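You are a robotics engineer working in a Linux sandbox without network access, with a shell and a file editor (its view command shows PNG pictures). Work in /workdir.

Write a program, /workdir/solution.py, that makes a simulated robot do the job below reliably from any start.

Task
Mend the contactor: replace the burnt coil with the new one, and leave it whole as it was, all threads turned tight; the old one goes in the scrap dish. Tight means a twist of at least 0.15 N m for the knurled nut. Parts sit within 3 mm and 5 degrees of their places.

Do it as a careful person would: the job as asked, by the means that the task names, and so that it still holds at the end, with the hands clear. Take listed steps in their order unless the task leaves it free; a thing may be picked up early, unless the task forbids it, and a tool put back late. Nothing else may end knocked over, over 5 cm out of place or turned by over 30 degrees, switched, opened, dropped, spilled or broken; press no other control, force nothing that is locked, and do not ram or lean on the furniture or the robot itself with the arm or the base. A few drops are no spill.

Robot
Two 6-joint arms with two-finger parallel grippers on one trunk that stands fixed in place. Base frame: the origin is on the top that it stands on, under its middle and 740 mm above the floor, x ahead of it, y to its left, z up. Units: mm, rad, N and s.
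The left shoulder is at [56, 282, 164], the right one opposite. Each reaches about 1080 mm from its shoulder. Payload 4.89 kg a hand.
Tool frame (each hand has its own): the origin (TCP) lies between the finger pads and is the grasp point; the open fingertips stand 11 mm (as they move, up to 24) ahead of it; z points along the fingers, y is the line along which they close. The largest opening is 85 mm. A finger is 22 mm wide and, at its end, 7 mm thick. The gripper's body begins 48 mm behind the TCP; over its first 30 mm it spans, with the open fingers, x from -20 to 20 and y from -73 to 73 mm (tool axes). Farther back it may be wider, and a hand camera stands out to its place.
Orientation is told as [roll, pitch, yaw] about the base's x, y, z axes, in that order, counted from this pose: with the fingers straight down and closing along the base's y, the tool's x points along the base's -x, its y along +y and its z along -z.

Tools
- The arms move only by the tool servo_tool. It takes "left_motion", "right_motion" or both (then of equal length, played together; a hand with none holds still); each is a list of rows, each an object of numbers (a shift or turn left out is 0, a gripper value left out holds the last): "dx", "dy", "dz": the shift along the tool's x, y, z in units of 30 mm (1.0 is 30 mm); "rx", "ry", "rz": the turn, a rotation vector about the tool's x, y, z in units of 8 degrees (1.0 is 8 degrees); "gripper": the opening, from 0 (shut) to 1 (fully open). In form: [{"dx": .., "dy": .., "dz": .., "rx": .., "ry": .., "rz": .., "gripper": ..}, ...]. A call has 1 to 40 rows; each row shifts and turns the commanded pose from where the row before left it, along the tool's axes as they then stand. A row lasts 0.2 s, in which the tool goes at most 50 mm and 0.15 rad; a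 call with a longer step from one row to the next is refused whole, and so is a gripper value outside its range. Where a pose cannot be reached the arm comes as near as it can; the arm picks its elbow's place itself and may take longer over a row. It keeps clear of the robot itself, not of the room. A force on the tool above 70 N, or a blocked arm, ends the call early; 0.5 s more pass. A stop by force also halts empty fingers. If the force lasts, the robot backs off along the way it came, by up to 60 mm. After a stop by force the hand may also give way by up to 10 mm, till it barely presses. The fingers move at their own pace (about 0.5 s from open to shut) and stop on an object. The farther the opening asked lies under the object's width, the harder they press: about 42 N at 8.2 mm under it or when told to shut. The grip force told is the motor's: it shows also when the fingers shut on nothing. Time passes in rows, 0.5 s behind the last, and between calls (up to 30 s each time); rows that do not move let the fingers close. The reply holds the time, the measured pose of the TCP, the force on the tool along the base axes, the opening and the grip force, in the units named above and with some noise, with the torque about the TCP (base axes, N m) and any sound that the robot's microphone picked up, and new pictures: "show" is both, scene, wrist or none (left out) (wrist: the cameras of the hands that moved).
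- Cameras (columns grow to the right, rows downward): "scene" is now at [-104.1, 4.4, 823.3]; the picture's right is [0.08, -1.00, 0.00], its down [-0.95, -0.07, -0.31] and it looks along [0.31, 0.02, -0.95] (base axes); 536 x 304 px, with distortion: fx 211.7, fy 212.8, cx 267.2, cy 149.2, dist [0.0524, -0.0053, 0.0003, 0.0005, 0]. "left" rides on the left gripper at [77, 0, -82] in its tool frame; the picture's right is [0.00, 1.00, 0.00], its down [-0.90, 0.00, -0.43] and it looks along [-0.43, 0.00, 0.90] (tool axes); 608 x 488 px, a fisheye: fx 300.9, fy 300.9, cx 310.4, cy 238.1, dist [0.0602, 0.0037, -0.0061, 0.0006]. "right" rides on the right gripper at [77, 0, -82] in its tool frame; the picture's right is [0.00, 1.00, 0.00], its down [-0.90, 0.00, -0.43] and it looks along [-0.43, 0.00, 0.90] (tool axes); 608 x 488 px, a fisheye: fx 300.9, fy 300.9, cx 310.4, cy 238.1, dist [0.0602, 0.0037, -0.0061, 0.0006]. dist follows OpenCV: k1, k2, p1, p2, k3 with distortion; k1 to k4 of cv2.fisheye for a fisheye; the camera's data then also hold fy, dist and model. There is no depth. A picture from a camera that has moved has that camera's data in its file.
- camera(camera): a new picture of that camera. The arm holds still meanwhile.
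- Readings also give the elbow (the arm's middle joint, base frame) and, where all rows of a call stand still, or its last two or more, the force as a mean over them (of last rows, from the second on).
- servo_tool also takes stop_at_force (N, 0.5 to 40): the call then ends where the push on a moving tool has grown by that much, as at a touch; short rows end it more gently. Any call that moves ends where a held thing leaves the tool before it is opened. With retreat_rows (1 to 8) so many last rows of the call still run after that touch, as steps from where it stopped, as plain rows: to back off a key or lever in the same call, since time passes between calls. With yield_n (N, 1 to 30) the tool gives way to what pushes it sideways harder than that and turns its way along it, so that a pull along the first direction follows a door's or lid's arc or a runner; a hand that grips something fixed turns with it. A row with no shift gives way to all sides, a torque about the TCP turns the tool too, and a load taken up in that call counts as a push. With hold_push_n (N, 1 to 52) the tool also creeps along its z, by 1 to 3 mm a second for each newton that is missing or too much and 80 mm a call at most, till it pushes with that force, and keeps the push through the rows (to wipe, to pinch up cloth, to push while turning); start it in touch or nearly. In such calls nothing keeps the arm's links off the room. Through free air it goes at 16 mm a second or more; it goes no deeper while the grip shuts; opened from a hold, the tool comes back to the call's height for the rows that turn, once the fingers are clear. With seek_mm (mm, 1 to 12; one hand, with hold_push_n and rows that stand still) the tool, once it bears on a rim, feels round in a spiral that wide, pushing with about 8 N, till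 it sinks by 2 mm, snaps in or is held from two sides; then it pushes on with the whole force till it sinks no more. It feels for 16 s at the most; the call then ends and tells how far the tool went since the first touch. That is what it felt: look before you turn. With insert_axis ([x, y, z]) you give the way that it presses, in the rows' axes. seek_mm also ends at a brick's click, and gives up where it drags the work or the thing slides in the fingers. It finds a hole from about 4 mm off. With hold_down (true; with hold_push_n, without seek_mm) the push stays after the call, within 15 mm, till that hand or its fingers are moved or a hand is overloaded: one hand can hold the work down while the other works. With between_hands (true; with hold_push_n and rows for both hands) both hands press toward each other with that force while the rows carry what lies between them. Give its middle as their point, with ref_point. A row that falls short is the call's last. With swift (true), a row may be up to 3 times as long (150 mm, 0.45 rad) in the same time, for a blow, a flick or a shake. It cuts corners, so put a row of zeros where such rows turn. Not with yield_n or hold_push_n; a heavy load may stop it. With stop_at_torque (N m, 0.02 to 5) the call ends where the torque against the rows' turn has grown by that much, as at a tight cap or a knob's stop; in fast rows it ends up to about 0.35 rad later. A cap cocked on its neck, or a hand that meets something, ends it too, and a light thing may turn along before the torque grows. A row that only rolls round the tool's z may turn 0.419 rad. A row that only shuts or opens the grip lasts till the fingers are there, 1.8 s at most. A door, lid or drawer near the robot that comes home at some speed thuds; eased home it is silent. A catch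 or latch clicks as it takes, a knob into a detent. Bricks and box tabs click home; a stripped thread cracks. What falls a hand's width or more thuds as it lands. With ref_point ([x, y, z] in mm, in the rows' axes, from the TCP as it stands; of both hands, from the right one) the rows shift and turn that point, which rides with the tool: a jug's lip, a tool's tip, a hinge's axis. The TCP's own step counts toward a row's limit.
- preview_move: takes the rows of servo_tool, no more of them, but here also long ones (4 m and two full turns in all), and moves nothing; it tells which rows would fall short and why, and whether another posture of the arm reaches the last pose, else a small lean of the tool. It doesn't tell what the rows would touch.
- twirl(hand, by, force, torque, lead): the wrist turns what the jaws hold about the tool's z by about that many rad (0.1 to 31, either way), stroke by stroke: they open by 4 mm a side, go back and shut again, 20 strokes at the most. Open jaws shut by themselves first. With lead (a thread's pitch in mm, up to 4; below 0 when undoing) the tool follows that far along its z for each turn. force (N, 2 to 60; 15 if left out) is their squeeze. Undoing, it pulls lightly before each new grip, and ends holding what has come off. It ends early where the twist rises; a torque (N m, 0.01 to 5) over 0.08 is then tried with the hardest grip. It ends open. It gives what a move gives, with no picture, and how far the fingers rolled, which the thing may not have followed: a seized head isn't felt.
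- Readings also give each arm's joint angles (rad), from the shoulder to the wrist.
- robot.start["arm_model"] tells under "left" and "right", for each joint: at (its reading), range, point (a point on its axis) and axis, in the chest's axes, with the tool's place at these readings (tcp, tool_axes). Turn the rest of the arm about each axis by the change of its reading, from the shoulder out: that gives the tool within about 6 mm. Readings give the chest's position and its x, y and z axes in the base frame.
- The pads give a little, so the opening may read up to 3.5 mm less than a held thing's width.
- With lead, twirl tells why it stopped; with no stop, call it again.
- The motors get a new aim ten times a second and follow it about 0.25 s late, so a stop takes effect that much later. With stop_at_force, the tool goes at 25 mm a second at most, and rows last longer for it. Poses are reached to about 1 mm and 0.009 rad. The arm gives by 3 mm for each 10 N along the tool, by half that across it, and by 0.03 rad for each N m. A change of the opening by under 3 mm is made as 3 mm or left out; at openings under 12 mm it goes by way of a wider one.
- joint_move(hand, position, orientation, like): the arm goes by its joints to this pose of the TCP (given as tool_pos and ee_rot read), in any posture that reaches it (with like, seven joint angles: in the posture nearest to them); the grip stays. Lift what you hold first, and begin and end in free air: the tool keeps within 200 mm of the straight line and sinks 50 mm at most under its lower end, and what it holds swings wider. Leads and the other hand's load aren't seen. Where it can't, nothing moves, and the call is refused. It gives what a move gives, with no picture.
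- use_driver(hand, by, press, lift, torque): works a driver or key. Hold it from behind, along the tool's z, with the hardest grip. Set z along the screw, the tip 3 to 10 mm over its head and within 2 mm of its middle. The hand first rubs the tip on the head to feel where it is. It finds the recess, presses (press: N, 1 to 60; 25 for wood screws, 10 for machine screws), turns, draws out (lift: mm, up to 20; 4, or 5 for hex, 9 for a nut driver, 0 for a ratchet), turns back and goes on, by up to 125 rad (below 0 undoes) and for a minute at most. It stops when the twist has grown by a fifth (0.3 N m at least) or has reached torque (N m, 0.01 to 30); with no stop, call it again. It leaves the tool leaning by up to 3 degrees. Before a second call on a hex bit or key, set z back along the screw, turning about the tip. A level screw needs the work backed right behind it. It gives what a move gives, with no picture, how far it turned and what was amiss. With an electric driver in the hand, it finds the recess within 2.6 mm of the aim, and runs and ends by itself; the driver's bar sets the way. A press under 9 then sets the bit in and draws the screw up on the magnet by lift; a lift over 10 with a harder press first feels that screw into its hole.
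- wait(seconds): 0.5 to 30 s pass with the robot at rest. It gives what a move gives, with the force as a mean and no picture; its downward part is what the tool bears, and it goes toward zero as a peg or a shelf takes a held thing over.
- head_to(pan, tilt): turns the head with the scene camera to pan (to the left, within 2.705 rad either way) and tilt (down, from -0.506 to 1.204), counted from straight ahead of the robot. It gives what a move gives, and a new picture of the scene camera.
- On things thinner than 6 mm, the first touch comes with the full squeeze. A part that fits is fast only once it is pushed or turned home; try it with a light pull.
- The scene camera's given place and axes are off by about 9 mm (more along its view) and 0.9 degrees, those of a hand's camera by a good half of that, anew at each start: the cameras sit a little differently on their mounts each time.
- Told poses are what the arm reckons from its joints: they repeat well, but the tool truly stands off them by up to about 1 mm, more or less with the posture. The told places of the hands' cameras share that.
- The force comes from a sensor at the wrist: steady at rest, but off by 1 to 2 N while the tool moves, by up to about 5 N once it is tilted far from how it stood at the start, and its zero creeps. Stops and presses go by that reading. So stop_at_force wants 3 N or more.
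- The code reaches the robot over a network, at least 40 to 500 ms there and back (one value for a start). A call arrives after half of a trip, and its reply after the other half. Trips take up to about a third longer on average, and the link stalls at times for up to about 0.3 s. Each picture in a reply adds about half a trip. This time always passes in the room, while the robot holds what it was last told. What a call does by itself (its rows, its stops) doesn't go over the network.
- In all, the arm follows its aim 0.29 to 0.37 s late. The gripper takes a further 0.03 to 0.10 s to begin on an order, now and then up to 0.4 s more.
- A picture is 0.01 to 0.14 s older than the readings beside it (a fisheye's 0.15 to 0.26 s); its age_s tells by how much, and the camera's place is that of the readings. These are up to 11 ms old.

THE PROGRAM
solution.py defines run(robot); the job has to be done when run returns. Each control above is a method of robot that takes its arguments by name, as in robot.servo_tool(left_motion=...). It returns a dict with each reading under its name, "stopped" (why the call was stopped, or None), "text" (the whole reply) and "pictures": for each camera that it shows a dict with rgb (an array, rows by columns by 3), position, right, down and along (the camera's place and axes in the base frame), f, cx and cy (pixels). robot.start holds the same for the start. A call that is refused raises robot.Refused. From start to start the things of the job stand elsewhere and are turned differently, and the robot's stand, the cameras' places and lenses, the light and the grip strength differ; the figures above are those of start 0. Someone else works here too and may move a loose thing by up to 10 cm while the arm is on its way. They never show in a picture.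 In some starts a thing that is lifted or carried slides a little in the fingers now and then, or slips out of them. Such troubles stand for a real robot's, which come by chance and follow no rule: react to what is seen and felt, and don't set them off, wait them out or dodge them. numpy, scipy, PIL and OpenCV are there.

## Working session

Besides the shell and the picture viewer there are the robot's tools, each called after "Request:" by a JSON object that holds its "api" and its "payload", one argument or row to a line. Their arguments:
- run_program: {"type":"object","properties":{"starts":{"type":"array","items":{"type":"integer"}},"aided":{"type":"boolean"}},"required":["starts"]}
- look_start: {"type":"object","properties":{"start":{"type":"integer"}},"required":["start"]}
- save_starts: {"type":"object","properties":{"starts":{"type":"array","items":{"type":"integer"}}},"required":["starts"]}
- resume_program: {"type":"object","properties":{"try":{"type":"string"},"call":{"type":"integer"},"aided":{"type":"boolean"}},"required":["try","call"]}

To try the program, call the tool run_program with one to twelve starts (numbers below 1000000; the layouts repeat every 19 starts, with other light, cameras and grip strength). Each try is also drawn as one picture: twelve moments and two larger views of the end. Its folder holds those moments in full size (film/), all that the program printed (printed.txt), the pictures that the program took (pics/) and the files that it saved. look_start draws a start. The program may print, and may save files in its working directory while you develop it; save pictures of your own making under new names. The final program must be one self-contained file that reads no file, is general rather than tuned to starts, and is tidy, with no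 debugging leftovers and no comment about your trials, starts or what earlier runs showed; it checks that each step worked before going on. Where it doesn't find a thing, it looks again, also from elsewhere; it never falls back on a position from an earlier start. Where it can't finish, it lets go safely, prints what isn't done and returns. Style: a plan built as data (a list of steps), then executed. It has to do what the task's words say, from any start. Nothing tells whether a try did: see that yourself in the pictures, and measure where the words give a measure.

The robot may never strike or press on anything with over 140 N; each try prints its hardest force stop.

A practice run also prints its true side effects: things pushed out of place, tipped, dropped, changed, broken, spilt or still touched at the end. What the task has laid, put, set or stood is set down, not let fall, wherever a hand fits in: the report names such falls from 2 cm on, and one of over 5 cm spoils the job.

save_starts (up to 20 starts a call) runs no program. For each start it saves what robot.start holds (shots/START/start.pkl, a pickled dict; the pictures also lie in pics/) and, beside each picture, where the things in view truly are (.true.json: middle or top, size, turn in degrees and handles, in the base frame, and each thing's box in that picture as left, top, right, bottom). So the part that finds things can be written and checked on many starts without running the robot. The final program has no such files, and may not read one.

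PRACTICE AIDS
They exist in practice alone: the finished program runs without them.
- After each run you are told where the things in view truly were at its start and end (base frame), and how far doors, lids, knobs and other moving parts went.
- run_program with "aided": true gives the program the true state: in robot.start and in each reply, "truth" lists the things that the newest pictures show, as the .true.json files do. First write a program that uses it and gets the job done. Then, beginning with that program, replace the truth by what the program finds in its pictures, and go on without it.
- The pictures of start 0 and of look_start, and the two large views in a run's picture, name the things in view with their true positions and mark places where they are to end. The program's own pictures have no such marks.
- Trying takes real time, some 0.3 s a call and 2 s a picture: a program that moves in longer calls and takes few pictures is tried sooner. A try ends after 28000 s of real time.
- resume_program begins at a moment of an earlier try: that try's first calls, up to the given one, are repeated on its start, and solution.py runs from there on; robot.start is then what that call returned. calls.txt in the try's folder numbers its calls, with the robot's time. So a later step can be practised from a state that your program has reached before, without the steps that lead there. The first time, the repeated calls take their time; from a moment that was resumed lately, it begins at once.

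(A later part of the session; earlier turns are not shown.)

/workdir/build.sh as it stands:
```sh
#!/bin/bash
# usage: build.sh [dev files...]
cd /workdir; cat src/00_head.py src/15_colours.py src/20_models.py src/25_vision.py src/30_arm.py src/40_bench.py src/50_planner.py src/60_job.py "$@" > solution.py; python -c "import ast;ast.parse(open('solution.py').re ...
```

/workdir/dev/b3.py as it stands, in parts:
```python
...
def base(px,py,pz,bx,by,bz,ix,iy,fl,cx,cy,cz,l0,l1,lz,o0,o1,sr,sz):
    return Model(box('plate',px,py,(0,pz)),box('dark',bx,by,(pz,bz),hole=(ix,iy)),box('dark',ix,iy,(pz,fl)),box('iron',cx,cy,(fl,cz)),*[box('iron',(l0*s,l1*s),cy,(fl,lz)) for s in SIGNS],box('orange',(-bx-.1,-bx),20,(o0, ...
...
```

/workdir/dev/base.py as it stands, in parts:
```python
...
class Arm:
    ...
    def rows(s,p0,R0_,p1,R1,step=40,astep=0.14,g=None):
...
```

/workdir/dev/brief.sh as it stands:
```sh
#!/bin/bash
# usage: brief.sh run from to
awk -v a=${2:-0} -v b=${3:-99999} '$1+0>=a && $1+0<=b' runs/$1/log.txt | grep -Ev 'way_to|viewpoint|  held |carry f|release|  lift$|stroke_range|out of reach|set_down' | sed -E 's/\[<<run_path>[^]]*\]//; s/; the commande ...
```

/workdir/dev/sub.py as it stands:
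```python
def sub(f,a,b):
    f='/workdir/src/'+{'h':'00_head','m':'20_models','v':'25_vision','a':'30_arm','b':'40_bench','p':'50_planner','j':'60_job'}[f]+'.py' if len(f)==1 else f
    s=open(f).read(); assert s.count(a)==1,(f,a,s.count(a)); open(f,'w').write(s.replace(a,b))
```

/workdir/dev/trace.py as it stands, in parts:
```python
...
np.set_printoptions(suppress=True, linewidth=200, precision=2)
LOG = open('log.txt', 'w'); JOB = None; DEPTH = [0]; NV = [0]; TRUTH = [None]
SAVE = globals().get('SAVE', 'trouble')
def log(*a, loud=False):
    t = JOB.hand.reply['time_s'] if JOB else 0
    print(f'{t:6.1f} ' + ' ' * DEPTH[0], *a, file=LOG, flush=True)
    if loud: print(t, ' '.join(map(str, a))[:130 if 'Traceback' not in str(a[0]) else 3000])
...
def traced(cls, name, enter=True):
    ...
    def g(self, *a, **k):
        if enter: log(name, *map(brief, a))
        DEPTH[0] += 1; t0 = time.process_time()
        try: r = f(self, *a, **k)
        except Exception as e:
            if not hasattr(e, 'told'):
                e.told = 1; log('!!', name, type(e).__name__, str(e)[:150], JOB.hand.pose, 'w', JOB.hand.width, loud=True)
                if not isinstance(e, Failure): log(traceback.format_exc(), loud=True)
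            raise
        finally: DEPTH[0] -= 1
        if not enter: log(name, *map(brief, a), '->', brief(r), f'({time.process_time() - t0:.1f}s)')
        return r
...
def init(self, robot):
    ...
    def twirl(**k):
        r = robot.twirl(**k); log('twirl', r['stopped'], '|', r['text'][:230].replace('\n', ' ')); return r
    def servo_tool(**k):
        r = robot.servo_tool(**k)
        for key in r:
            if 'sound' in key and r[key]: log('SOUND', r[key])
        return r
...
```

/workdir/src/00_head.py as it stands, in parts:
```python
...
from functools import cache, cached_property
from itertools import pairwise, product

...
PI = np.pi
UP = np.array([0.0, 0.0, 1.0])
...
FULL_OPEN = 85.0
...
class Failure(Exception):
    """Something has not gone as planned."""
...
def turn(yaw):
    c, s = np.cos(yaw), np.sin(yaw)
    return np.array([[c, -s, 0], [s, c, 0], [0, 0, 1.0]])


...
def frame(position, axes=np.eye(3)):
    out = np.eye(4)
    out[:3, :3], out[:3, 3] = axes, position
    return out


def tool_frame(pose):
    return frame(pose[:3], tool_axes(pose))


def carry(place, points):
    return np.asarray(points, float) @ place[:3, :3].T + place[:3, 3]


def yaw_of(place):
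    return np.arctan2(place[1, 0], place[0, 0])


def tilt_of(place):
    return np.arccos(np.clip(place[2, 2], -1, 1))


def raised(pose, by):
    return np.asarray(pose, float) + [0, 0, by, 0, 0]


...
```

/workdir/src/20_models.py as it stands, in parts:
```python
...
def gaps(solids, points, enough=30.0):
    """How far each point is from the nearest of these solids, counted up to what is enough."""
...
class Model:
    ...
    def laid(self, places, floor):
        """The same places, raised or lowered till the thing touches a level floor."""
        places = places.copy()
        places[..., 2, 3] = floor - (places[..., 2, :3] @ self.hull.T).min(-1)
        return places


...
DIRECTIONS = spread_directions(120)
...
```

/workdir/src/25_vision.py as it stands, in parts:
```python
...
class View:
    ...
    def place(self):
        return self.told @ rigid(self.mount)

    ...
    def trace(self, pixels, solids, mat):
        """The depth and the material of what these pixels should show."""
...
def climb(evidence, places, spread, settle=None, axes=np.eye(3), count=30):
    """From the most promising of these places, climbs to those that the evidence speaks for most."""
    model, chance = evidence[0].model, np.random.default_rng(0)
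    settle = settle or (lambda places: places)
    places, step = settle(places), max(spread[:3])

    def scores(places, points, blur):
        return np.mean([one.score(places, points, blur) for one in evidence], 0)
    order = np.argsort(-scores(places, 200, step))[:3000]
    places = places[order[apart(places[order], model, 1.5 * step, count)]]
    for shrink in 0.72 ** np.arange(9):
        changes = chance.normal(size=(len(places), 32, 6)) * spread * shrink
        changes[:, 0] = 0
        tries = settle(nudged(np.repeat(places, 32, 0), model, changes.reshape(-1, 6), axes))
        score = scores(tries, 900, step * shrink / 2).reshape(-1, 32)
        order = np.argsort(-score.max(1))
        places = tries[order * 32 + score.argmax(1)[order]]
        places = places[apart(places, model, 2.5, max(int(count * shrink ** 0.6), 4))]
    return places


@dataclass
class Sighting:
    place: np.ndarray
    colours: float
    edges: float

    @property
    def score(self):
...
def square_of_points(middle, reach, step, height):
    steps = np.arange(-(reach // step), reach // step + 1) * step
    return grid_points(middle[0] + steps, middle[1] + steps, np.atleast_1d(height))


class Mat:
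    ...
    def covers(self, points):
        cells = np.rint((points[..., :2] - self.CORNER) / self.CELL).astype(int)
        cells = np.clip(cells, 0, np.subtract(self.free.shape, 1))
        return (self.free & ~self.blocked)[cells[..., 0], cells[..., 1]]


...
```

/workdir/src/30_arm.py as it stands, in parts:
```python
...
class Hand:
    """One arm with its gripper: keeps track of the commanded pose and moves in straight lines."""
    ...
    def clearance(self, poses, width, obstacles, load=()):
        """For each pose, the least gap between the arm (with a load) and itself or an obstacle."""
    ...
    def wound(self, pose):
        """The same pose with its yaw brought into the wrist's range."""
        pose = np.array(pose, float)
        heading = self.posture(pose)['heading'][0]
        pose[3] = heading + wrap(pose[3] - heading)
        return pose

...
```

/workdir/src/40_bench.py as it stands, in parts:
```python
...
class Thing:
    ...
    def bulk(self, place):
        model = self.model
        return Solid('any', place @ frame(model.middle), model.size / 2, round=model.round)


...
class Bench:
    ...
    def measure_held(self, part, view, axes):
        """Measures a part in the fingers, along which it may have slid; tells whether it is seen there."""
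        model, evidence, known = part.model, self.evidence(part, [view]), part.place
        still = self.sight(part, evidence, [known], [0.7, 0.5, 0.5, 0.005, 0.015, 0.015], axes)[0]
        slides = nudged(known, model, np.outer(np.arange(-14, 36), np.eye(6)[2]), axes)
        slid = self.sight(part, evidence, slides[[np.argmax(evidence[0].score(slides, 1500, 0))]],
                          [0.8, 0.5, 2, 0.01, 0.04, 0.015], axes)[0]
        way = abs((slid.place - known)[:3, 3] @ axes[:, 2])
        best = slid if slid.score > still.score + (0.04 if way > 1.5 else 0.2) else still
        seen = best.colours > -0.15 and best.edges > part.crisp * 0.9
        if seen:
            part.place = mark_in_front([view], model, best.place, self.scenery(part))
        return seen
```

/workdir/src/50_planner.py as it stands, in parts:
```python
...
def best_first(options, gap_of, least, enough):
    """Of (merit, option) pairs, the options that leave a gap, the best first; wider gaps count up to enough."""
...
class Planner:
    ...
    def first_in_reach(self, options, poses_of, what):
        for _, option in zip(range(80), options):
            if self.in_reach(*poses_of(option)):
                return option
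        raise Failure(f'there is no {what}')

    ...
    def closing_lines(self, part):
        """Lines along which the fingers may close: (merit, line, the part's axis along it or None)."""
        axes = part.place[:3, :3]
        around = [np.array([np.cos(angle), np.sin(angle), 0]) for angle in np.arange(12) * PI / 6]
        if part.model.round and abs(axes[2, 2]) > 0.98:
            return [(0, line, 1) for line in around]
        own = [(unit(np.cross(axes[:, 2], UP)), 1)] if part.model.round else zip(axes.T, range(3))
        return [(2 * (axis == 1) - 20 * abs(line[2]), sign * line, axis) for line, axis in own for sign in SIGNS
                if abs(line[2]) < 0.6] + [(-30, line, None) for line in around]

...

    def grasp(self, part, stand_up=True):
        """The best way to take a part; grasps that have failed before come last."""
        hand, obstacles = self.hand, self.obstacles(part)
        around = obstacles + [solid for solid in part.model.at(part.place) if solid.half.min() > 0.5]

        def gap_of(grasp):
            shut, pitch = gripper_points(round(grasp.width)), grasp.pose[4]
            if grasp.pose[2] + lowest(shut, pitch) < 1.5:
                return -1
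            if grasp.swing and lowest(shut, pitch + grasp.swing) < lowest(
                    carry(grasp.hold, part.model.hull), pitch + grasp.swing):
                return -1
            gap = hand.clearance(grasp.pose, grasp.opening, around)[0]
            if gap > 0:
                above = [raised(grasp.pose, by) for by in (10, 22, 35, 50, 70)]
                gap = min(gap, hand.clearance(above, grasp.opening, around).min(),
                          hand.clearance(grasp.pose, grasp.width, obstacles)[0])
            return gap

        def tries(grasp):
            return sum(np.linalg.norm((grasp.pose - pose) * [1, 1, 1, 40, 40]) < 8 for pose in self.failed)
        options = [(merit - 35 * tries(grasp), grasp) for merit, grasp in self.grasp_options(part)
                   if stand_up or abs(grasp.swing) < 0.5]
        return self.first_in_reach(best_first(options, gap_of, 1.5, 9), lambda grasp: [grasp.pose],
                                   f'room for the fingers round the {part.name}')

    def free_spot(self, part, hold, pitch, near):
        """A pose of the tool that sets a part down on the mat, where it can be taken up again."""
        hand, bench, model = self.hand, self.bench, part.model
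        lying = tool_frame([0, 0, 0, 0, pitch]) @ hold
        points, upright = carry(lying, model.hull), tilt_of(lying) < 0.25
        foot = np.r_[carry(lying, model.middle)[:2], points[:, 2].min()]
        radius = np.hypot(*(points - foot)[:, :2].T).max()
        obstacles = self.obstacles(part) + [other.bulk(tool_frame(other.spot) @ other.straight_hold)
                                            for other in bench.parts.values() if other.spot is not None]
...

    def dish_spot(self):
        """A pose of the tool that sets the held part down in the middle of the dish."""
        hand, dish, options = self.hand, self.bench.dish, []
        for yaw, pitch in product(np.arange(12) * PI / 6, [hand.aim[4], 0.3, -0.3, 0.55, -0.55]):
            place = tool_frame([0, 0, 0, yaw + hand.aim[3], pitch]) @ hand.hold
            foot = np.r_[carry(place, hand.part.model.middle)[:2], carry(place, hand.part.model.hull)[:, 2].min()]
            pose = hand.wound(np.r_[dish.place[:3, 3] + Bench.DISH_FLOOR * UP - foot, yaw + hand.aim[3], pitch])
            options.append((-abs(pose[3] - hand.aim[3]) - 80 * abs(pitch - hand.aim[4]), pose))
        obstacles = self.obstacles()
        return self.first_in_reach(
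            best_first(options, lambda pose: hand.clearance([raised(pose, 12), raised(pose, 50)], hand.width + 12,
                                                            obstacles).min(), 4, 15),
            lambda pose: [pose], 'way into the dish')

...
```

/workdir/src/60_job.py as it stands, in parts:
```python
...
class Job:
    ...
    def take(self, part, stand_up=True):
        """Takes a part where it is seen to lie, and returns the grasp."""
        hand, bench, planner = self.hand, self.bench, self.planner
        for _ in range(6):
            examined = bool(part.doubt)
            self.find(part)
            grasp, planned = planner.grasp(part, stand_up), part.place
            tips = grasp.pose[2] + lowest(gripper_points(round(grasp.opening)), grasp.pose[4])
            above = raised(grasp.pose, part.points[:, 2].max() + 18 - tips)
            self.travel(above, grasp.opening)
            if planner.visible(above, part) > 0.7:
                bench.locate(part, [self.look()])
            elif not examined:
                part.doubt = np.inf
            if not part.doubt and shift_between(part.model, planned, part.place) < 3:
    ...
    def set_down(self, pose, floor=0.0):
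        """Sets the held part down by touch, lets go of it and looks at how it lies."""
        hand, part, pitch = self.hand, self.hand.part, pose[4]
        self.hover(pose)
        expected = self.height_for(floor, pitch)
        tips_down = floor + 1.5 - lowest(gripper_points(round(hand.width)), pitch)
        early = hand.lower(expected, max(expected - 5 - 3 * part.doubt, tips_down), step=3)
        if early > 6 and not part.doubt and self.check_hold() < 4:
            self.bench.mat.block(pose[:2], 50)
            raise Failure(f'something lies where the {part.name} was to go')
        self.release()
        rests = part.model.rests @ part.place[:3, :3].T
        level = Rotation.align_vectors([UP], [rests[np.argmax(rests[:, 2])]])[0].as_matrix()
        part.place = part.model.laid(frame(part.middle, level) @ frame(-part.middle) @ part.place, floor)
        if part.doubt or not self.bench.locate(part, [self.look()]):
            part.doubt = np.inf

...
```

```bash
cd /workdir && python - <<'E'
exec(open('dev/sub.py').read())
s=open('src/50_planner.py').read()
a=s.index("    def free_spot("); b=s.index("    def dish_spot(")
s=s[:a]+'''    def leads_on(self, part, place):
        """Whether a part at this place could be taken in the straight grip, or else be stood up."""
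        try:
            grasp = self.grasp(part, place)
        except Failure:
            return False
        return grasp.straight or grasp.swing != 0

    def free_spot(self, part, hold, pitch, near):
        """A pose of the tool that sets a part down on the mat, where it can be taken up again."""
        hand, bench, model = self.hand, self.bench, part.model
        lying = tool_frame([0, 0, 0, 0, pitch]) @ hold
        points, upright = carry(lying, model.hull), tilt_of(lying) < 0.25
        foot = np.r_[carry(lying, model.middle)[:2], points[:, 2].min()]
        radius = np.hypot(*(points - foot)[:, :2].T).max()
        obstacles = self.obstacles(part) + [other.bulk(tool_frame(other.spot) @ other.straight_hold)
                                            for other in bench.parts.values() if other.spot is not None]
        spots = square_of_points(near, 320, 16 if upright else 32, 0)
        patch = (radius + 12) * DIRECTIONS[::3] * [1, 1, 0]
        room = gaps(obstacles, spots + 3 * UP, 150.0) - radius
        usable = (room > 16) & bench.mat.covers(spots[:, None] + patch).all(1)
        aligned = 0.0 if model.round or not upright else yaw_of(bench.base.place) - yaw_of(lying)
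        merits = np.minimum(room, 55) - 0.15 * np.linalg.norm((spots - near)[:, :2], axis=1)
        options = [(merit - (12 if upright else 1) * abs(angle), np.r_[spot - turn(aligned + angle) @ foot, aligned + angle, pitch])
                   for merit, spot in zip(merits[usable], spots[usable]) for angle in np.arange(-3, 5) * PI / 4]

        def gap_of(pose):
            pose = hand.wound(pose)
            return hand.clearance([pose, raised(pose, 60)], min(2 * radius + 6, FULL_OPEN), obstacles).min()
        poses = [hand.wound(pose) for pose in islice(best_first(options, gap_of, 7, 28), 60)]
        useful = (pose for pose in poses if self.leads_on(part, model.rested(tool_frame(pose) @ hold, 0)))
        return self.first_in_reach(chain(useful, poses), lambda pose: [pose], f'free place for the {part.name}')

'''+s[b:]
open('src/50_planner.py','w').write(s)
sub('h',"from itertools import pairwise, product","from itertools import chain, islice, pairwise, product")
sub('p','''    def grasp(self, part, stand_up=True):
        """The best way to take a part; grasps that have failed before come last."""
        hand, obstacles = self.hand, self.obstacles(part)
''','''    def grasp(self, part, place, stand_up=True):
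        """The best way to take a part at a place; grasps that have failed before come last."""
        hand, obstacles, part = self.hand, self.obstacles(part), replace(part, place=place)
''')
sub('p',"if abs(line[2]) < 0.6]","if abs(line[2]) < 0.72]")
sub('j',"planner.grasp(part, stand_up), part.place","planner.grasp(part, part.place, stand_up), part.place")
sub('j',"""        rests = part.model.rests @ part.place[:3, :3].T
        level = Rotation.align_vectors([UP], [rests[np.argmax(rests[:, 2])]])[0].as_matrix()
        part.place = part.model.laid(frame(part.middle, level) @ frame(-part.middle) @ part.place, floor)
""","""        part.place = part.model.rested(part.place, floor)
""")
sub('m','''        return places


def spread_directions''','''        return places

    def rested(self, place, floor):
        """The nearest place in which the thing lies at rest on a level floor."""
        rests, middle = self.rests @ place[:3, :3].T, carry(place, self.middle)
        level = Rotation.align_vectors([UP], [rests[np.argmax(rests[:, 2])]])[0].as_matrix()
        return self.laid(frame(middle, level) @ frame(-middle) @ place, floor)


def spread_directions''')
sub('b',"seen = best.colours > -0.15 and best.edges > part.crisp * 0.9","seen = best.colours > -0.3 and best.edges > part.crisp * (0.7 if best is still else 0.9)")
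sub('dev/trace.py',"log('twirl', r['stopped'], '|', r['text'][:230].replace('\\n', ' '))","log('twirl', r['stopped'], '|', r['text'][-200:].replace('\\n', ' '))")
sub('dev/trace.py',"        if not enter: log(name","        if not enter and not (name == 'grasp' and SPOT[0]): log(name")
sub('dev/trace.py',"        DEPTH[0] += 1; t0 = time.process_time()\n","        DEPTH[0] += 1; t0 = time.process_time(); SPOT[0] += name == 'free_spot'\n")
sub('dev/trace.py',"finally: DEPTH[0] -= 1","finally: DEPTH[0] -= 1; SPOT[0] -= name == 'free_spot'")
sub('dev/trace.py',"            if not hasattr(e, 'told'):","            if not hasattr(e, 'told') and not (name == 'grasp' and SPOT[0]):")
sub('dev/trace.py',"DEPTH = [0];","DEPTH = [0]; SPOT = [0];")
sub('dev/trace.py',"str(e)[:150], JOB.hand.pose, 'w', JOB.hand.width, loud=True)","re.sub(r'stopped in row.*?: |; the comm.*', '', str(e))[:150], JOB.hand.part.name if JOB.hand.part else '', JOB.hand.pose.round(1), 'w', JOB.hand.width, loud=True)")
E
cat > dev/drops.py <<'E'

# ======== dev drops: lets a part go at a random moment over the contactor or the dish
DROP = dict(rng=None, left={})
_play = Hand.play
def play(self, rows, **options):
    if DROP['rng'] is None:
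        DROP['rng'] = np.random.default_rng(int(self.robot.start['pictures']['left']['rgb'].sum()) + SEED)
        keys = [(n, ph) for n in PARTS for ph in (0, 1) if (n, ph) not in (('new coil', 0), ('burnt coil', 1))]
        for i in DROP['rng'].permutation(len(keys))[:COUNT]: DROP['left'][keys[i]] = 1
    rng = DROP['rng']
    if self.part and JOB and not JOB.bench.base.doubt and rows and 'gripper' not in rows[0]:
        key = (self.part.name, DROP.get('phase', 0))
        if DROP['left'].get(key):
            start = self.pose
            goal = self.aim
            near = lambda p: np.hypot(*(p[:2] - JOB.bench.base.place[:2, 3])) < 85 or np.hypot(*(p[:2] - JOB.bench.dish.place[:2, 3])) < 75
            k = int(rng.integers(len(rows))) + 1
            share = k / len(rows)
            if near(start + share * (goal - start)) and rng.random() < (0.5 if len(rows) > 5 else 0.25):
                DROP['left'][key] = 0
                w = self.width
                some = [dict(r) for r in rows[:k + 3]] + [{}, {}]
                some[k - 1]['gripper'] = min((w + 6) / FULL_OPEN, 1)
                _play(self, some); self.reply = self.robot.servo_tool(left_motion=[{'dz': -1.0}, {'gripper': 0.0}] if rng.random() < 2 else [])
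                log('DROPPED', key, self.pose.round(), loud=True)
                raise Failure('dropped on purpose')
    return _play(self, rows, **options)
Hand.play = play
_do = Job.do
def do(self, step):
    if step.action is Job.fit or 'new coil' == step.part: DROP['phase'] = 1
    return _do(self, step)
Job.do = do
E
echo "SEED, COUNT, PARTS = 0, 2, ['near nut', 'far nut', 'cover', 'armature', 'burnt coil', 'new coil']" > tmp/cfg.py
./build.sh dev/trace.py tmp/cfg.py dev/drops.py
```

```text
2034 solution.py
```

Request:
{"api": "run_program", "payload": {
  "starts": [23,24,25,26,27,28,29,30,31,32],
  "aided": true
}}

```text
start 23: the program ran to its end; ended at 1061 s after 510 calls; force stops 0; side effects: none; picture: runs/021_start23/film.png
truly, at the start (base frame, mm): new coil middle [178.0, -120.0, 14.0], turned -160.0 degrees; contactor cover middle [260.0, -10.0, 55.0], turned -90.0 degrees; knurled nut middle [229.0, 9.0, 95.0], turned -90.0 degrees; knurled nut middle [291.0, -29.0, 95.0], turned -90.0 degrees; con scrap top [340.0, -178.0, 4.0], turned -106.0 degrees; contactor leaflet middle [554.0, -112.0, 133.0], turned -91.0 degrees; scrap dish middle [340.0, -178.0, 14.0], turned -106.0 degrees
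truly, at the end (base frame, mm): contactor cover middle [260.0, -10.0, 55.0], turned -90.0 degrees; knurled nut middle [229.0, 9.0, 95.0], turned 53.0 degrees; knurled nut middle [291.0, -29.0, 95.0], turned 148.0 degrees; burnt coil middle [339.0, -178.0, 18.0], turned -90.0 degrees; con scrap top [340.0, -178.0, 4.0], turned -106.0 degrees; scrap dish middle [340.0, -178.0, 14.0], turned -106.0 degrees; contactor leaflet middle [554.0, -112.0, 133.0], turned -91.0 degrees
291.0 DROPPED ('armature', 0) [260. -11. 134.   0.  -0.]
291.0 !! carry Failure dropped on purpose armature [260.4 -10.8 134.    0.   -0. ] w 0.0
458.9 !! lift Failure the held thing left the tool armature [131.8 101.2  70.5  -0.    0. ] w 0.0
640.8 DROPPED ('near nut', 1) [230.   8. 164.   0.   0.]
640.8 !! insert Failure dropped on purpose near nut [230.    7.9 164.2   0.    0. ] w 0.0
The contactor is mended.
1060.9 end cpu 136 views 116 mount [ -0.76  -0.14 -10.62   0.01   0.    -0.01]

start 24: the program ran to its end; ended at 788 s after 350 calls; force stops 0; side effects: none; picture: runs/021_start24/film.png
truly, at the start (base frame, mm): new coil middle [173.0, -32.0, 14.0], turned 43.0 degrees; contactor cover middle [310.0, 40.0, 55.0], turned -90.0 degrees; knurled nut middle [279.0, 59.0, 95.0], turned -90.0 degrees; knurled nut middle [341.0, 21.0, 95.0], turned -90.0 degrees; con scrap top [341.0, -227.0, 4.0], turned -101.0 degrees; contactor leaflet middle [595.0, 18.0, 133.0], turned -93.0 degrees; scrap dish middle [341.0, -227.0, 14.0], turned -101.0 degrees
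truly, at the end (base frame, mm): contactor cover middle [310.0, 40.0, 55.0], turned -90.0 degrees; knurled nut middle [279.0, 59.0, 95.0], turned 50.0 degrees; knurled nut middle [341.0, 21.0, 95.0], turned 15.0 degrees; burnt coil middle [341.0, -228.0, 18.0], turned -90.0 degrees; con scrap top [341.0, -227.0, 4.0], turned -101.0 degrees; scrap dish middle [341.0, -227.0, 14.0], turned -101.0 degrees; contactor leaflet middle [595.0, 18.0, 133.0], turned -93.0 degrees
The contactor is mended.
788.0 end cpu 50 views 78 mount [-1.09 -4.01 -5.28  0.   -0.   -0.  ]

start 25: the program ran to its end; ended at 947 s after 447 calls; force stops 0; side effects: none; picture: runs/021_start25/film.png
truly, at the start (base frame, mm): new coil middle [133.0, 45.0, 14.0], turned -22.0 degrees; contactor cover middle [260.0, 90.0, 55.0], turned -90.0 degrees; knurled nut middle [229.0, 109.0, 95.0], turned -90.0 degrees; knurled nut middle [291.0, 71.0, 95.0], turned -90.0 degrees; con scrap top [287.0, -64.0, 4.0], turned -15.0 degrees; contactor leaflet middle [533.0, 45.0, 133.0], turned -98.0 degrees; scrap dish middle [287.0, -64.0, 14.0], turned -15.0 degrees
truly, at the end (base frame, mm): contactor cover middle [260.0, 90.0, 55.0], turned -90.0 degrees; knurled nut middle [229.0, 109.0, 95.0], turned 13.0 degrees; knurled nut middle [291.0, 71.0, 95.0], turned -99.0 degrees; burnt coil middle [288.0, -65.0, 18.0], turned -60.0 degrees; con scrap top [287.0, -64.0, 4.0], turned -15.0 degrees; scrap dish middle [287.0, -64.0, 14.0], turned -15.0 degrees; contactor leaflet middle [533.0, 45.0, 133.0], turned -98.0 degrees
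135.3 DROPPED ('near nut', 0) [229. 109. 167.   2.  -0.]
135.3 !! lift Failure dropped on purpose near nut [229.2 109.1 166.7   2.   -0. ] w 0.0
556.2 DROPPED ('near nut', 1) [229. 109. 162.  -0.   0.]
556.2 !! insert Failure dropped on purpose near nut [228.9 109.4 162.   -0.    0. ] w 0.0
The contactor is mended.
946.6 end cpu 77 views 101 mount [-1.91  3.68 -5.3  -0.01 -0.   -0.  ]

start 26: the program ran to its end; ended at 1164 s after 516 calls; force stops 0; side effects: none; picture: runs/021_start26/film.png
truly, at the start (base frame, mm): new coil middle [87.0, -13.0, 14.0], turned 83.0 degrees; contactor cover middle [210.0, 40.0, 55.0], turned -90.0 degrees; knurled nut middle [179.0, 59.0, 95.0], turned -90.0 degrees; knurled nut middle [241.0, 21.0, 95.0], turned -90.0 degrees; con scrap top [257.0, -219.0, 4.0], turned -99.0 degrees; contactor leaflet middle [489.0, 83.0, 133.0], turned -96.0 degrees; scrap dish middle [257.0, -219.0, 14.0], turned -99.0 degrees
truly, at the end (base frame, mm): contactor cover middle [210.0, 39.0, 55.0], turned -90.0 degrees; knurled nut middle [179.0, 59.0, 95.0], turned 41.0 degrees; knurled nut middle [241.0, 21.0, 95.0], turned -89.0 degrees; burnt coil middle [258.0, -217.0, 18.0], turned 120.0 degrees; con scrap top [257.0, -219.0, 4.0], turned -99.0 degrees; scrap dish middle [257.0, -219.0, 14.0], turned -99.0 degrees; contactor leaflet middle [489.0, 83.0, 133.0], turned -96.0 degrees
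312.8 DROPPED ('armature', 0) [193. -52. 120.  -0.   0.]
312.8 !! carry Failure dropped on purpose armature [193.4 -52.3 119.5  -0.    0. ] w 0.0
561.0 DROPPED ('new coil', 1) [210.  40. 115.   0.  -0.]
561.0 !! carry Failure dropped on purpose new coil [210.4  39.8 115.1   0.   -0. ] w 0.0
The contactor is mended.
1164.3 end cpu 179 views 104 mount [ 2.39 -1.44  0.81 -0.    0.01  0.01]

start 27: the program ran to its end; ended at 1119 s after 629 calls; force stops 0; side effects: none; picture: runs/021_start27/film.png
truly, at the start (base frame, mm): new coil middle [150.0, -71.0, 14.0], turned -57.0 degrees; contactor cover middle [310.0, 90.0, 55.0], turned -90.0 degrees; knurled nut middle [279.0, 109.0, 95.0], turned -90.0 degrees; knurled nut middle [341.0, 71.0, 95.0], turned -90.0 degrees; con scrap top [338.0, -129.0, 4.0], turned -152.0 degrees; contactor leaflet middle [569.0, 111.0, 133.0], turned -88.0 degrees; scrap dish middle [338.0, -129.0, 14.0], turned -152.0 degrees
truly, at the end (base frame, mm): contactor cover middle [310.0, 90.0, 55.0], turned -90.0 degrees; knurled nut middle [279.0, 109.0, 95.0], turned -73.0 degrees; knurled nut middle [341.0, 71.0, 95.0], turned 75.0 degrees; burnt coil middle [338.0, -129.0, 18.0], turned -120.0 degrees; con scrap top [338.0, -129.0, 4.0], turned -152.0 degrees; scrap dish middle [338.0, -129.0, 14.0], turned -152.0 degrees; contactor leaflet middle [569.0, 111.0, 133.0], turned -88.0 degrees
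261.7 DROPPED ('cover', 0) [309.  90. 159.  -0.   0.]
261.7 !! lift Failure dropped on purpose cover [309.4  89.5 159.1  -0.    0. ] w 0.0
401.4 REJECT scrap dish [v43] S(P([ 336.9 -126.9    0. ] yaw -152 tilt 0) c0.69 e0.09) False P([ 338.7 -131.9    0. ] yaw -152 tilt 0) e
447.3 REJECT scrap dish [v54] S(P([ 335.2 -123.4   -0. ] yaw -152 tilt 0) c0.70 e0.07) False P([ 338.8 -131.9   -0. ] yaw -152 tilt 0) e
493.6 REJECT scrap dish [v65] S(P([ 337.  -127.3    0. ] yaw -153 tilt 0) c0.69 e0.06) False P([ 338.8 -131.9    0. ] yaw -152 tilt 0) e
539.4 REJECT scrap dish [v76] S(P([ 336.5 -125.6    0. ] yaw -152 tilt 0) c0.70 e0.07) False P([ 338.7 -131.7    0. ] yaw -152 tilt 0) e
585.2 REJECT scrap dish [v87] S(P([ 337.2 -126.9    0. ] yaw -152 tilt 0) c0.67 e0.08) False P([ 338.8 -132.     0. ] yaw 27 tilt 0) err
631.3 REJECT scrap dish [v98] S(P([ 336.7 -125.6    0. ] yaw -152 tilt 0) c0.70 e0.08) False P([ 338.6 -131.8    0. ] yaw -152 tilt 0) e
677.2 REJECT scrap dish [v109] S(P([ 337.  -126.8    0. ] yaw -152 tilt 0) c0.68 e0.07) False P([ 338.7 -131.8    0. ] yaw -152 tilt 0) 
The contactor is mended.
1119.2 end cpu 112 views 158 mount [ 0.26 -0.02  2.74  0.   -0.01 -0.  ]

start 28: the program ran to its end; ended at 1212 s after 570 calls; force stops 0; side effects: none; picture: runs/021_start28/film.png
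truly, at the start (base frame, mm): new coil middle [83.0, 65.0, 14.0], turned -10.0 degrees; contactor cover middle [210.0, 40.0, 55.0], turned -90.0 degrees; knurled nut middle [179.0, 59.0, 95.0], turned -90.0 degrees; knurled nut middle [241.0, 21.0, 95.0], turned -90.0 degrees; con scrap top [243.0, -193.0, 4.0], turned -76.0 degrees; contactor leaflet middle [480.0, 33.0, 133.0], turned -92.0 degrees; scrap dish middle [243.0, -193.0, 14.0], turned -76.0 degrees
truly, at the end (base frame, mm): contactor cover middle [210.0, 40.0, 55.0], turned -90.0 degrees; knurled nut middle [179.0, 59.0, 95.0], turned -42.0 degrees; knurled nut middle [241.0, 21.0, 95.0], turned 51.0 degrees; burnt coil middle [244.0, -193.0, 18.0], turned -60.0 degrees; con scrap top [243.0, -193.0, 4.0], turned -76.0 degrees; scrap dish middle [243.0, -193.0, 14.0], turned -76.0 degrees; contactor leaflet middle [480.0, 33.0, 133.0], turned -92.0 degrees
394.3 DROPPED ('new coil', 1) [167. -31. 130.  -3.  -0.]
394.3 !! carry Failure dropped on purpose new coil [166.6 -31.2 130.   -3.1  -0. ] w 0.0
665.0 DROPPED ('armature', 1) [211.  39. 116.  -0.   0.]
665.0 !! insert Failure dropped on purpose armature [210.6  39.  116.5  -0.    0. ] w 0.0
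694.1 REJECT armature [v77 v78 v79] S(P([209.5  39.1  38. ] yaw -0 tilt 0) c0.29 e0.27) False P([202.7  35.7  25. ] yaw 180 tilt 0) err 
741.2 REJECT armature [v81 v82 v83] S(P([209.6  39.   38. ] yaw -1 tilt 0) c0.22 e0.27) False P([208.8  35.1  25. ] yaw 0 tilt 0) err [ 
The contactor is mended.
1211.6 end cpu 205 views 125 mount [-1.96  2.05  1.07  0.   -0.    0.  ]

start 29: the program ran to its end; ended at 1164 s after 437 calls; force stops 0; side effects: none; picture: runs/021_start29/film.png
truly, at the start (base frame, mm): new coil middle [176.0, 99.0, 14.0], turned 176.0 degrees; contactor cover middle [260.0, 40.0, 55.0], turned -90.0 degrees; knurled nut middle [229.0, 59.0, 95.0], turned -90.0 degrees; knurled nut middle [291.0, 21.0, 95.0], turned -90.0 degrees; con scrap top [307.0, -140.0, 4.0], turned -94.0 degrees; contactor leaflet middle [535.0, 35.0, 133.0], turned -94.0 degrees; scrap dish middle [307.0, -140.0, 14.0], turned -94.0 degrees
truly, at the end (base frame, mm): contactor cover middle [260.0, 40.0, 55.0], turned -90.0 degrees; knurled nut middle [229.0, 59.0, 95.0], turned 37.0 degrees; knurled nut middle [291.0, 21.0, 95.0], turned -165.0 degrees; burnt coil middle [307.0, -141.0, 18.0], turned -89.0 degrees; con scrap top [307.0, -140.0, 4.0], turned -94.0 degrees; scrap dish middle [307.0, -140.0, 14.0], turned -94.0 degrees; contactor leaflet middle [535.0, 35.0, 133.0], turned -94.0 degrees
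271.7 DROPPED ('far nut', 0) [291.  21. 166.   2.  -0.]
271.7 !! lift Failure dropped on purpose far nut [290.8  20.7 165.8   2.2  -0. ] w 0.0
683.9 DROPPED ('near nut', 1) [228.  60. 166.   0.  -0.]
683.9 !! carry Failure dropped on purpose near nut [228.5  59.6 165.8   0.   -0. ] w 0.0
The contactor is mended.
1163.3 end cpu 75 views 95 mount [-7.14  4.66  0.11  0.   -0.01 -0.01]

start 30: the program ran to its end; ended at 1080 s after 654 calls; force stops 0; side effects: none; picture: runs/021_start30/film.png
truly, at the start (base frame, mm): new coil middle [102.0, -66.0, 14.0], turned 42.0 degrees; contactor cover middle [260.0, 90.0, 55.0], turned -90.0 degrees; knurled nut middle [229.0, 109.0, 95.0], turned -90.0 degrees; knurled nut middle [291.0, 71.0, 95.0], turned -90.0 degrees; con scrap top [332.0, -58.0, 4.0], turned -77.0 degrees; contactor leaflet middle [537.0, 16.0, 133.0], turned -91.0 degrees; scrap dish middle [332.0, -58.0, 14.0], turned -77.0 degrees
truly, at the end (base frame, mm): 
321.4 REJECT scrap dish [v40] S(P([321.9 -60.    0. ] yaw 103 tilt 0) c0.87 e0.11) False P([331.4 -57.8   0. ] yaw -77 tilt 0) err [-0.6
408.2 DROPPED ('new coil', 1) [260.  91. 115.   0.   0.]
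408.2 !! carry Failure dropped on purpose new coil [260.5  91.1 114.7   0.    0. ] w 0.0
764.9 REJECT near nut [v102] S(P([210.7 -24.    0. ] yaw 1 tilt 0) c-0.52 e0.00) False P([197.4 -49.8   0. ] yaw 0 tilt 0) err [72.4 57.
814.1 DROPPED ('near nut', 1) [229. 109. 165.  -0.   0.]
814.1 !! carry Failure dropped on purpose near nut [228.9 109.  165.3  -0.    0. ] w 0.0
840.7 !! grasp Failure there is no room for the fingers round the near nut  [168.   31.7  80.8   1.6  -0.2] w 85.1
870.3 !! grasp Failure there is no room for the fingers round the near nut  [183.2  38.3  77.7  -3.1  -0.3] w 85.1
900.5 !! grasp Failure there is no room for the fingers round the near nut  [175.1  29.9  77.2   1.6  -0.3] w 85.1
929.2 !! grasp Failure there is no room for the fingers round the near nut  [183.6  38.   77.2  -3.1  -0.2] w 85.1
957.5 !! grasp Failure there is no room for the fingers round the near nut  [174.7  30.3  77.5   1.6  -0.3] w 85.1
985.3 !! grasp Failure there is no room for the fingers round the near nut  [183.9  38.   77.5  -3.1  -0.2] w 85.1
1013.1 !! grasp Failure there is no room for the fingers round the near nut  [174.9  29.5  77.5   1.6  -0.3] w 85.1
1041.5 !! grasp Failure there is no room for the fingers round the near nut  [183.   37.9  77.8  -3.1  -0.3] w 85.1
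1070.0 !! grasp Failure there is no room for the fingers round the near nut  [175.2  29.3  77.4   1.6  -0.2] w 85.1
1070.0 !! do Failure there is no room for the fingers round the near nut  [175.2  29.3  77.4   1.6  -0.2] w 85.1
Stopped: there is no room for the fingers round the near nut. Not done: screw the near nut tight; screw the far nut tight; check that the burnt coil lies in the dish; take the hand away.
1079.7 end cpu 232 views 146 mount [ 3.21 -0.28 -1.83  0.    0.   -0.  ]

start 31: the program ran to its end; ended at 966 s after 445 calls; force stops 0; side effects: none; picture: runs/021_start31/film.png
truly, at the start (base frame, mm): new coil middle [296.0, 229.0, 14.0], turned -154.0 degrees; contactor cover middle [310.0, 90.0, 55.0], turned -90.0 degrees; knurled nut middle [279.0, 109.0, 95.0], turned -90.0 degrees; knurled nut middle [341.0, 71.0, 95.0], turned -90.0 degrees; con scrap top [311.0, -115.0, 4.0], turned -111.0 degrees; contactor leaflet middle [573.0, 148.0, 133.0], turned -88.0 degrees; scrap dish middle [311.0, -115.0, 14.0], turned -111.0 degrees
truly, at the end (base frame, mm): contactor cover middle [310.0, 90.0, 55.0], turned -90.0 degrees; knurled nut middle [279.0, 109.0, 95.0], turned 51.0 degrees; knurled nut middle [341.0, 71.0, 95.0], turned 128.0 degrees; burnt coil middle [311.0, -116.0, 18.0], turned -90.0 degrees; con scrap top [311.0, -115.0, 4.0], turned -111.0 degrees; scrap dish middle [311.0, -115.0, 14.0], turned -111.0 degrees; contactor leaflet middle [573.0, 148.0, 133.0], turned -88.0 degrees
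343.0 DROPPED ('burnt coil', 0) [305.   2. 115.  -0.  -0.]
343.0 !! carry Failure dropped on purpose burnt coil [305.3   2.3 115.1  -0.   -0. ] w 0.0
453.6 DROPPED ('new coil', 1) [322. 108. 115.  -0.  -0.]
453.6 !! carry Failure dropped on purpose new coil [321.5 107.9 115.   -0.3  -0. ] w 0.0
The contactor is mended.
965.8 end cpu 109 views 95 mount [  2.75   3.64 -10.27   0.     0.01   0.01]

start 32: the program ran to its end; ended at 2978 s after 1592 calls; force stops 0; side effects: none; picture: runs/021_start32/film.png
truly, at the start (base frame, mm): new coil middle [165.0, -71.0, 14.0], turned -59.0 degrees; contactor cover middle [260.0, 90.0, 55.0], turned -90.0 degrees; knurled nut middle [229.0, 109.0, 95.0], turned -90.0 degrees; knurled nut middle [291.0, 71.0, 95.0], turned -90.0 degrees; con scrap top [304.0, -123.0, 4.0], turned 15.0 degrees; contactor leaflet middle [547.0, 142.0, 133.0], turned -88.0 degrees; scrap dish middle [304.0, -123.0, 14.0], turned 15.0 degrees
truly, at the end (base frame, mm): contactor cover middle [260.0, 90.0, 55.0], turned -90.0 degrees; knurled nut middle [229.0, 109.0, 95.0], turned 10.0 degrees; knurled nut middle [291.0, 71.0, 95.0], turned 64.0 degrees; burnt coil middle [302.0, -122.0, 18.0], turned -120.0 degrees; con scrap top [304.0, -123.0, 4.0], turned 15.0 degrees; scrap dish middle [304.0, -123.0, 14.0], turned 15.0 degrees; contactor leaflet middle [547.0, 142.0, 133.0], turned -88.0 degrees
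134.4 DROPPED ('near nut', 0) [274. 140. 166.   1.   0.]
134.4 !! carry Failure dropped on purpose near nut [274.5 139.6 166.2   1.4   0. ] w 0.0
206.7 REJECT near nut [v20] S(P([269.6 142.9   0. ] yaw 23 tilt 0) c0.94 e0.17) False P([268.1 140.4   0. ] yaw 1 tilt 0) err [ 2.1 -0.6
The contactor is mended.
2978.2 end cpu 816 views 266 mount [-1.31 -1.42 -1.04 -0.01  0.01 -0.  ]
```

```bash
cd /workdir; f() { dev/brief.sh $1 $2 $3 | grep -v ' examine \| lower \|sight_freely\| scan ' | sed -E 's/ (True|False) P\([^)]*\)//' | cut -c1-150; echo; }; f 021_start32 130 720 | head -60; f 021_start32 720 2500 | grep -v "take \|put_aside" | tail -22;  f 021_start30 810 845; grep -c . runs/021_start32/log.txt; ls runs/021_start27 | head
```

```text
 130.6 put_aside
 134.4 DROPPED ('near nut', 0) [274. 140. 166. 1. 0.]
 134.4 !! carry Failure dropped on purpose near nut [274.5 139.6 166.2 1.4 0. ] w 0.0
 134.4 recover near nut
 159.4 accept near nut [v13 v14 v15] S(P([268.1 140.6 0. ] yaw 4 tilt 0) c0.92 e0.25) err [ 2.1 -0.4 -6.5] true tilt 90 yaw -49.0
 159.4 take near nut
 159.4 grasp near nut P([268.1 140.6 0. ] yaw 4 tilt 0) True -> Grasp([268.09 140.3 32.79 1.57 0.3 ] open 39 w 23 swing -0.00 False)
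 196.9 accept near nut [v17 v18 v19] S(P([268.1 140.4 0. ] yaw 1 tilt 0) c0.93 e0.26) err [ 2.1 -0.6 -6.5] true tilt 90 yaw -49.0
 196.9 grasp near nut P([268.1 140.4 0. ] yaw 1 tilt 0) True -> Grasp([268.12 140.14 32.79 -1.57 -0.3 ] open 39 w 23 swing -0.00 False)
 206.7 REJECT near nut [v20] S(P([269.6 142.9 0. ] yaw 23 tilt 0) c0.94 e0.17) err [ 2.1 -0.6 -6.5] true tilt 90 yaw -49.0
 229.0 accept near nut [v22 v23 v24] S(P([262. 146.7 21.4] yaw 68 tilt 120) c0.82 e0.36) err [1.1 0.4 2.1] true tilt 90 yaw -49.0
 229.0 grasp near nut P([262. 146.7 21.4] yaw 68 tilt 120) True -> Grasp([269.27 141.36 31.58 1.57 0. ] open 41 w 25 swing 0.00 False)
 253.1 put_aside 0.00
 253.1 free_spot near nut P([-5.3 7.2 10.2] yaw -158 tilt 60) 0.00 [269.13 141.28 140.88] -> [365.13 203.09 28.88 0. 0. ]
 299.2 accept near nut [v26 v27 v28] S(P([372.4 210.8 12. ] yaw 40 tilt 91) c0.81 e0.39) err [0.9 0.4 0.9] true tilt 90 yaw 220.0
 299.2 do take the far nut off
 299.2 straddle far nut 0
 308.3 accept far nut [v29] S(P([292. 71.1 85.9] yaw -0 tilt 0) c1.00 e0.61) err [ 1. 0.1 -0.6] true tilt 0 yaw 0.0
 314.0 spin 5.44 -3.61 2.29
 379.8 put_aside
 392.8 accept far nut [v33] S(P([389.5 22.2 0. ] yaw -20 tilt 0) c1.00 e0.49) err [ 0.5 -0.8 -0.5] true tilt 0 yaw 171.0
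 392.8 do take the cover off
 392.8 take cover
 392.8 grasp cover P([261. 90.2 24. ] yaw -0 tilt 0) True -> Grasp([261.03 90.17 71. -0. 0. ] open 72 w 56 swing 0.00 True)
 396.0 accept cover [v34] S(P([260.8 90. 24. ] yaw -0 tilt 0) c1.02 e0.76) err [0.8 0. 0. ] true tilt 0 yaw 0.0
 409.1 put_aside 0.00
 423.7 accept cover [v39] S(P([261.3 265.9 0. ] yaw 0 tilt 0) c1.40 e0.76) err [1.3 0.9 0.1] true tilt 0 yaw 0.0
 423.7 do take the armature out
 423.7 take armature
 423.7 grasp armature P([261. 90.2 38. ] yaw -0 tilt 0) True -> Grasp([261.03 90.17 71. -0. 0. ] open 56 w 40 swing 0.00 True)
 427.0 accept armature [v40] S(P([260.9 90. 38. ] yaw 0 tilt 0) c0.54 e0.34) err [ 0.9 -0. 0. ] true tilt 0 yaw 0.0
 436.1 put_aside 0.00
 452.4 accept armature [v46] S(P([117.5 90.5 0. ] yaw -0 tilt 0) c0.88 e0.30) err [ 0.5 -0.5 0. ] true tilt 0 yaw 0.0
 452.4 do put the burnt coil in the dish
 452.4 take burnt coil
 452.4 grasp burnt coil P([261. 90.2 16. ] yaw -0 tilt 0) False -> Grasp([261.03 90.17 49. -0. 0. ] open 54 w 38 swing 0.00 True)
 456.6 accept burnt coil [v47] S(P([261.1 90.1 16. ] yaw -0 tilt 0) c0.97 e0.23) err [ 1.1 0.1 -0. ] true tilt 0 yaw 0.0
 466.3 dish_spot -> [ 303.91 -122.87 37.93 -0.53 0. ]
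 476.1 accept scrap dish [v53] S(P([ 304.1 -122.3 0. ] yaw -165 tilt 0) c0.81 e0.15) err [0.1 0.7 0. ] true tilt 0 yaw 105.0
 476.1 dish_spot -> [ 303.7 -122.97 37.7 -0.53 0. ]
 487.4 accept burnt coil [v56] S(P([ 302.7 -122.7 4. ] yaw -30 tilt 0) c0.97 e0.32) err [ 0.7 -0.7 0. ] true tilt 0 yaw -30.0
 487.4 do put the new coil in
 487.4 take new coil
 487.4 grasp new coil P([165.2 -71.7 0. ] yaw 31 tilt 0) True -> Grasp([165.23 -71.65 33. 0.53 0. ] open 54 w 38 swing 0.00 True)
 491.2 accept new coil [v57] S(P([165.3 -71.8 0. ] yaw 31 tilt 0) c0.95 e0.49) err [ 0.3 -0.8 0. ] true tilt 0 yaw 31.0
 500.6 insert new coil
 519.9 accept new coil [v63] S(P([261.1 89.5 16. ] yaw -0 tilt 0) c0.79 e0.32) err [1.1 0.5 0. ] true tilt 0 yaw 0.0
 519.9 do put the armature back
 519.9 take armature
 519.9 grasp armature P([117.5 90.5 0. ] yaw -0 tilt 0) True -> Grasp([117.49 90.52 33. -0. 0. ] open 56 w 40 swing 0.00 True)
 523.6 accept armature [v64] S(P([117.5 90.6 0. ] yaw 0 tilt 0) c0.83 e0.30) err [ 0.5 -0.4 0. ] true tilt 0 yaw 0.0
 534.1 insert armature
 552.5 accept armature [v70] S(P([261.3 89.6 38. ] yaw -0 tilt 0) c0.57 e0.34) err [ 0.3 -0.4 0. ] true tilt 0 yaw 0.0
 552.5 do put the cover back
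 552.5 take cover
 552.5 grasp cover P([261.3 265.9 0. ] yaw 0 tilt 0) True -> Grasp([261.3 265.95 47. 0. 0. ] open 72 w 56 swing 0.00 True)
 555.7 accept cover [v71] S(P([261.3 266.1 0. ] yaw 0 tilt 0) c1.42 e0.77) err [1.3 1.1 0.1] true tilt 0 yaw 0.0
 566.5 insert cover
 587.6 accept cover [v76] S(P([261.6 89.7 24. ] yaw -0 tilt 0) c0.95 e0.79) err [ 1.6 -0.3 0. ] true tilt 0 yaw 0.0
 587.6 do screw the near nut tight
2229.5 accept near nut [v209 v210 v211] S(P([250.9 243.2 12. ] yaw 46 tilt 91) c0.83 e0.44) err [1. 1.1 0.9] true tilt 90 yaw 225.0
2229.5 grasp near nut P([250.9 243.2 12. ] yaw 46 tilt 91) True -> Grasp([241.65 233.63 26.34 0.8 0. ] open 39 w 23 swing 0.00 False)
2239.3 accept near nut [v212] S(P([251. 243.1 12. ] yaw 45 tilt 91) c0.64 e0.35) err [1. 1. 0.9] true tilt 90 yaw 225.0
2248.7 free_spot near nut P([-13.3 0. 14.4] yaw 180 tilt 89) 0.00 [241.71 233.67 62.3 ] -> [238.32 230.27 26.3 0.79 0. ]
2290.8 accept near nut [v214 v215 v216] S(P([247.5 239.5 12. ] yaw 45 tilt 91) c0.83 e0.45) err [0.5 0.5 0.9] true tilt 90 yaw 224.0
2290.8 grasp near nut P([247.5 239.5 12. ] yaw 45 tilt 91) True -> Grasp([238.08 230.1 26.34 0.79 0. ] open 39 w 23 swing 0.00 False)
2300.2 accept near nut [v217] S(P([247.7 239.4 12. ] yaw 45 tilt 91) c0.63 e0.35) err [0.7 0.4 0.9] true tilt 90 yaw 224.0
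2309.5 free_spot near nut P([-13.3 0. 14.4] yaw -180 tilt 89) 0.00 [238.31 229.95 62.3 ] -> [234.92 226.56 26.3 0.79 0. ]
2350.6 accept near nut [v219 v220 v221] S(P([244.5 235.7 12. ] yaw 46 tilt 91) c0.82 e0.44) err [0.6 0.6 0.9] true tilt 90 yaw 225.0
2350.6 grasp near nut P([244.5 235.7 12. ] yaw 46 tilt 91) True -> Grasp([235.19 226.22 26.34 0.79 0. ] open 39 w 23 swing 0.00 False)
2360.2 accept near nut [v222] S(P([244.8 235.4 12. ] yaw 45 tilt 91) c0.58 e0.34) err [0.7 0.5 0.9] true tilt 90 yaw 225.0
2369.5 free_spot near nut P([-13.3 0. 14.4] yaw -180 tilt 89) 0.00 [235.56 226. 62.3 ] -> [232.17 222.6 26.3 0.79 0. ]
2390.4 recover near nut
2414.1 accept near nut [v224 v225 v226] S(P([241.9 231.8 12. ] yaw 45 tilt 91) c0.82 e0.46) err [0.9 0.8 0.9] true tilt 90 yaw 225.0
2414.1 grasp near nut P([241.9 231.8 12. ] yaw 45 tilt 91) True -> Grasp([232.49 222.4 26.34 0.79 0. ] open 39 w 23 swing 0.00 False)
2423.8 accept near nut [v227] S(P([242.1 231.7 12. ] yaw 44 tilt 91) c0.60 e0.35) err [1. 0.8 0.9] true tilt 90 yaw 225.0
2433.2 free_spot near nut P([-13.3 0. 14.4] yaw -180 tilt 89) 0.00 [232.61 222.4 62.3 ] -> [229.21 219.01 26.3 0.79 0. ]
2474.8 accept near nut [v229 v230 v231] S(P([239. 228.2 12. ] yaw 44 tilt 91) c0.81 e0.44) err [0.9 0.3 0.9] true tilt 90 yaw 225.0
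2474.8 grasp near nut P([239. 228.2 12. ] yaw 44 tilt 91) True -> Grasp([229.43 218.92 26.34 0.77 0. ] open 39 w 23 swing 0.00 False)
2484.3 accept near nut [v232] S(P([239.2 227.9 12. ] yaw 44 tilt 91) c0.59 e0.36) err [ 1.1 -0. 0.9] true tilt 90 yaw 225.0
2493.7 free_spot near nut P([-13.3 0. 14.4] yaw 180 tilt 89) 0.00 [229.7 218.74 62.3 ] -> [224.9 218.74 26.3 -0. 0. ]

 814.1 DROPPED ('near nut', 1) [229. 109. 165. -0. 0.]
 814.1 !! carry Failure dropped on purpose near nut [228.9 109. 165.3 -0. 0. ] w 0.0
 814.1 recover near nut
 840.7 accept near nut [v112 v113 v114] S(P([170.1 42.6 17. ] yaw -1 tilt 180) c0.98 e0.43) 
 840.7 take near nut
 840.7 !! grasp Failure there is no room for the fingers round the near nut [168. 31.7 80.8 1.6 -0.2] w 85.1
 840.7 recover near nut

1172
calls.txt
d021_scan_cover.pkl
d024_examine_cover.pkl
film
film.png
log.txt
pics
printed.txt
solution.py
```

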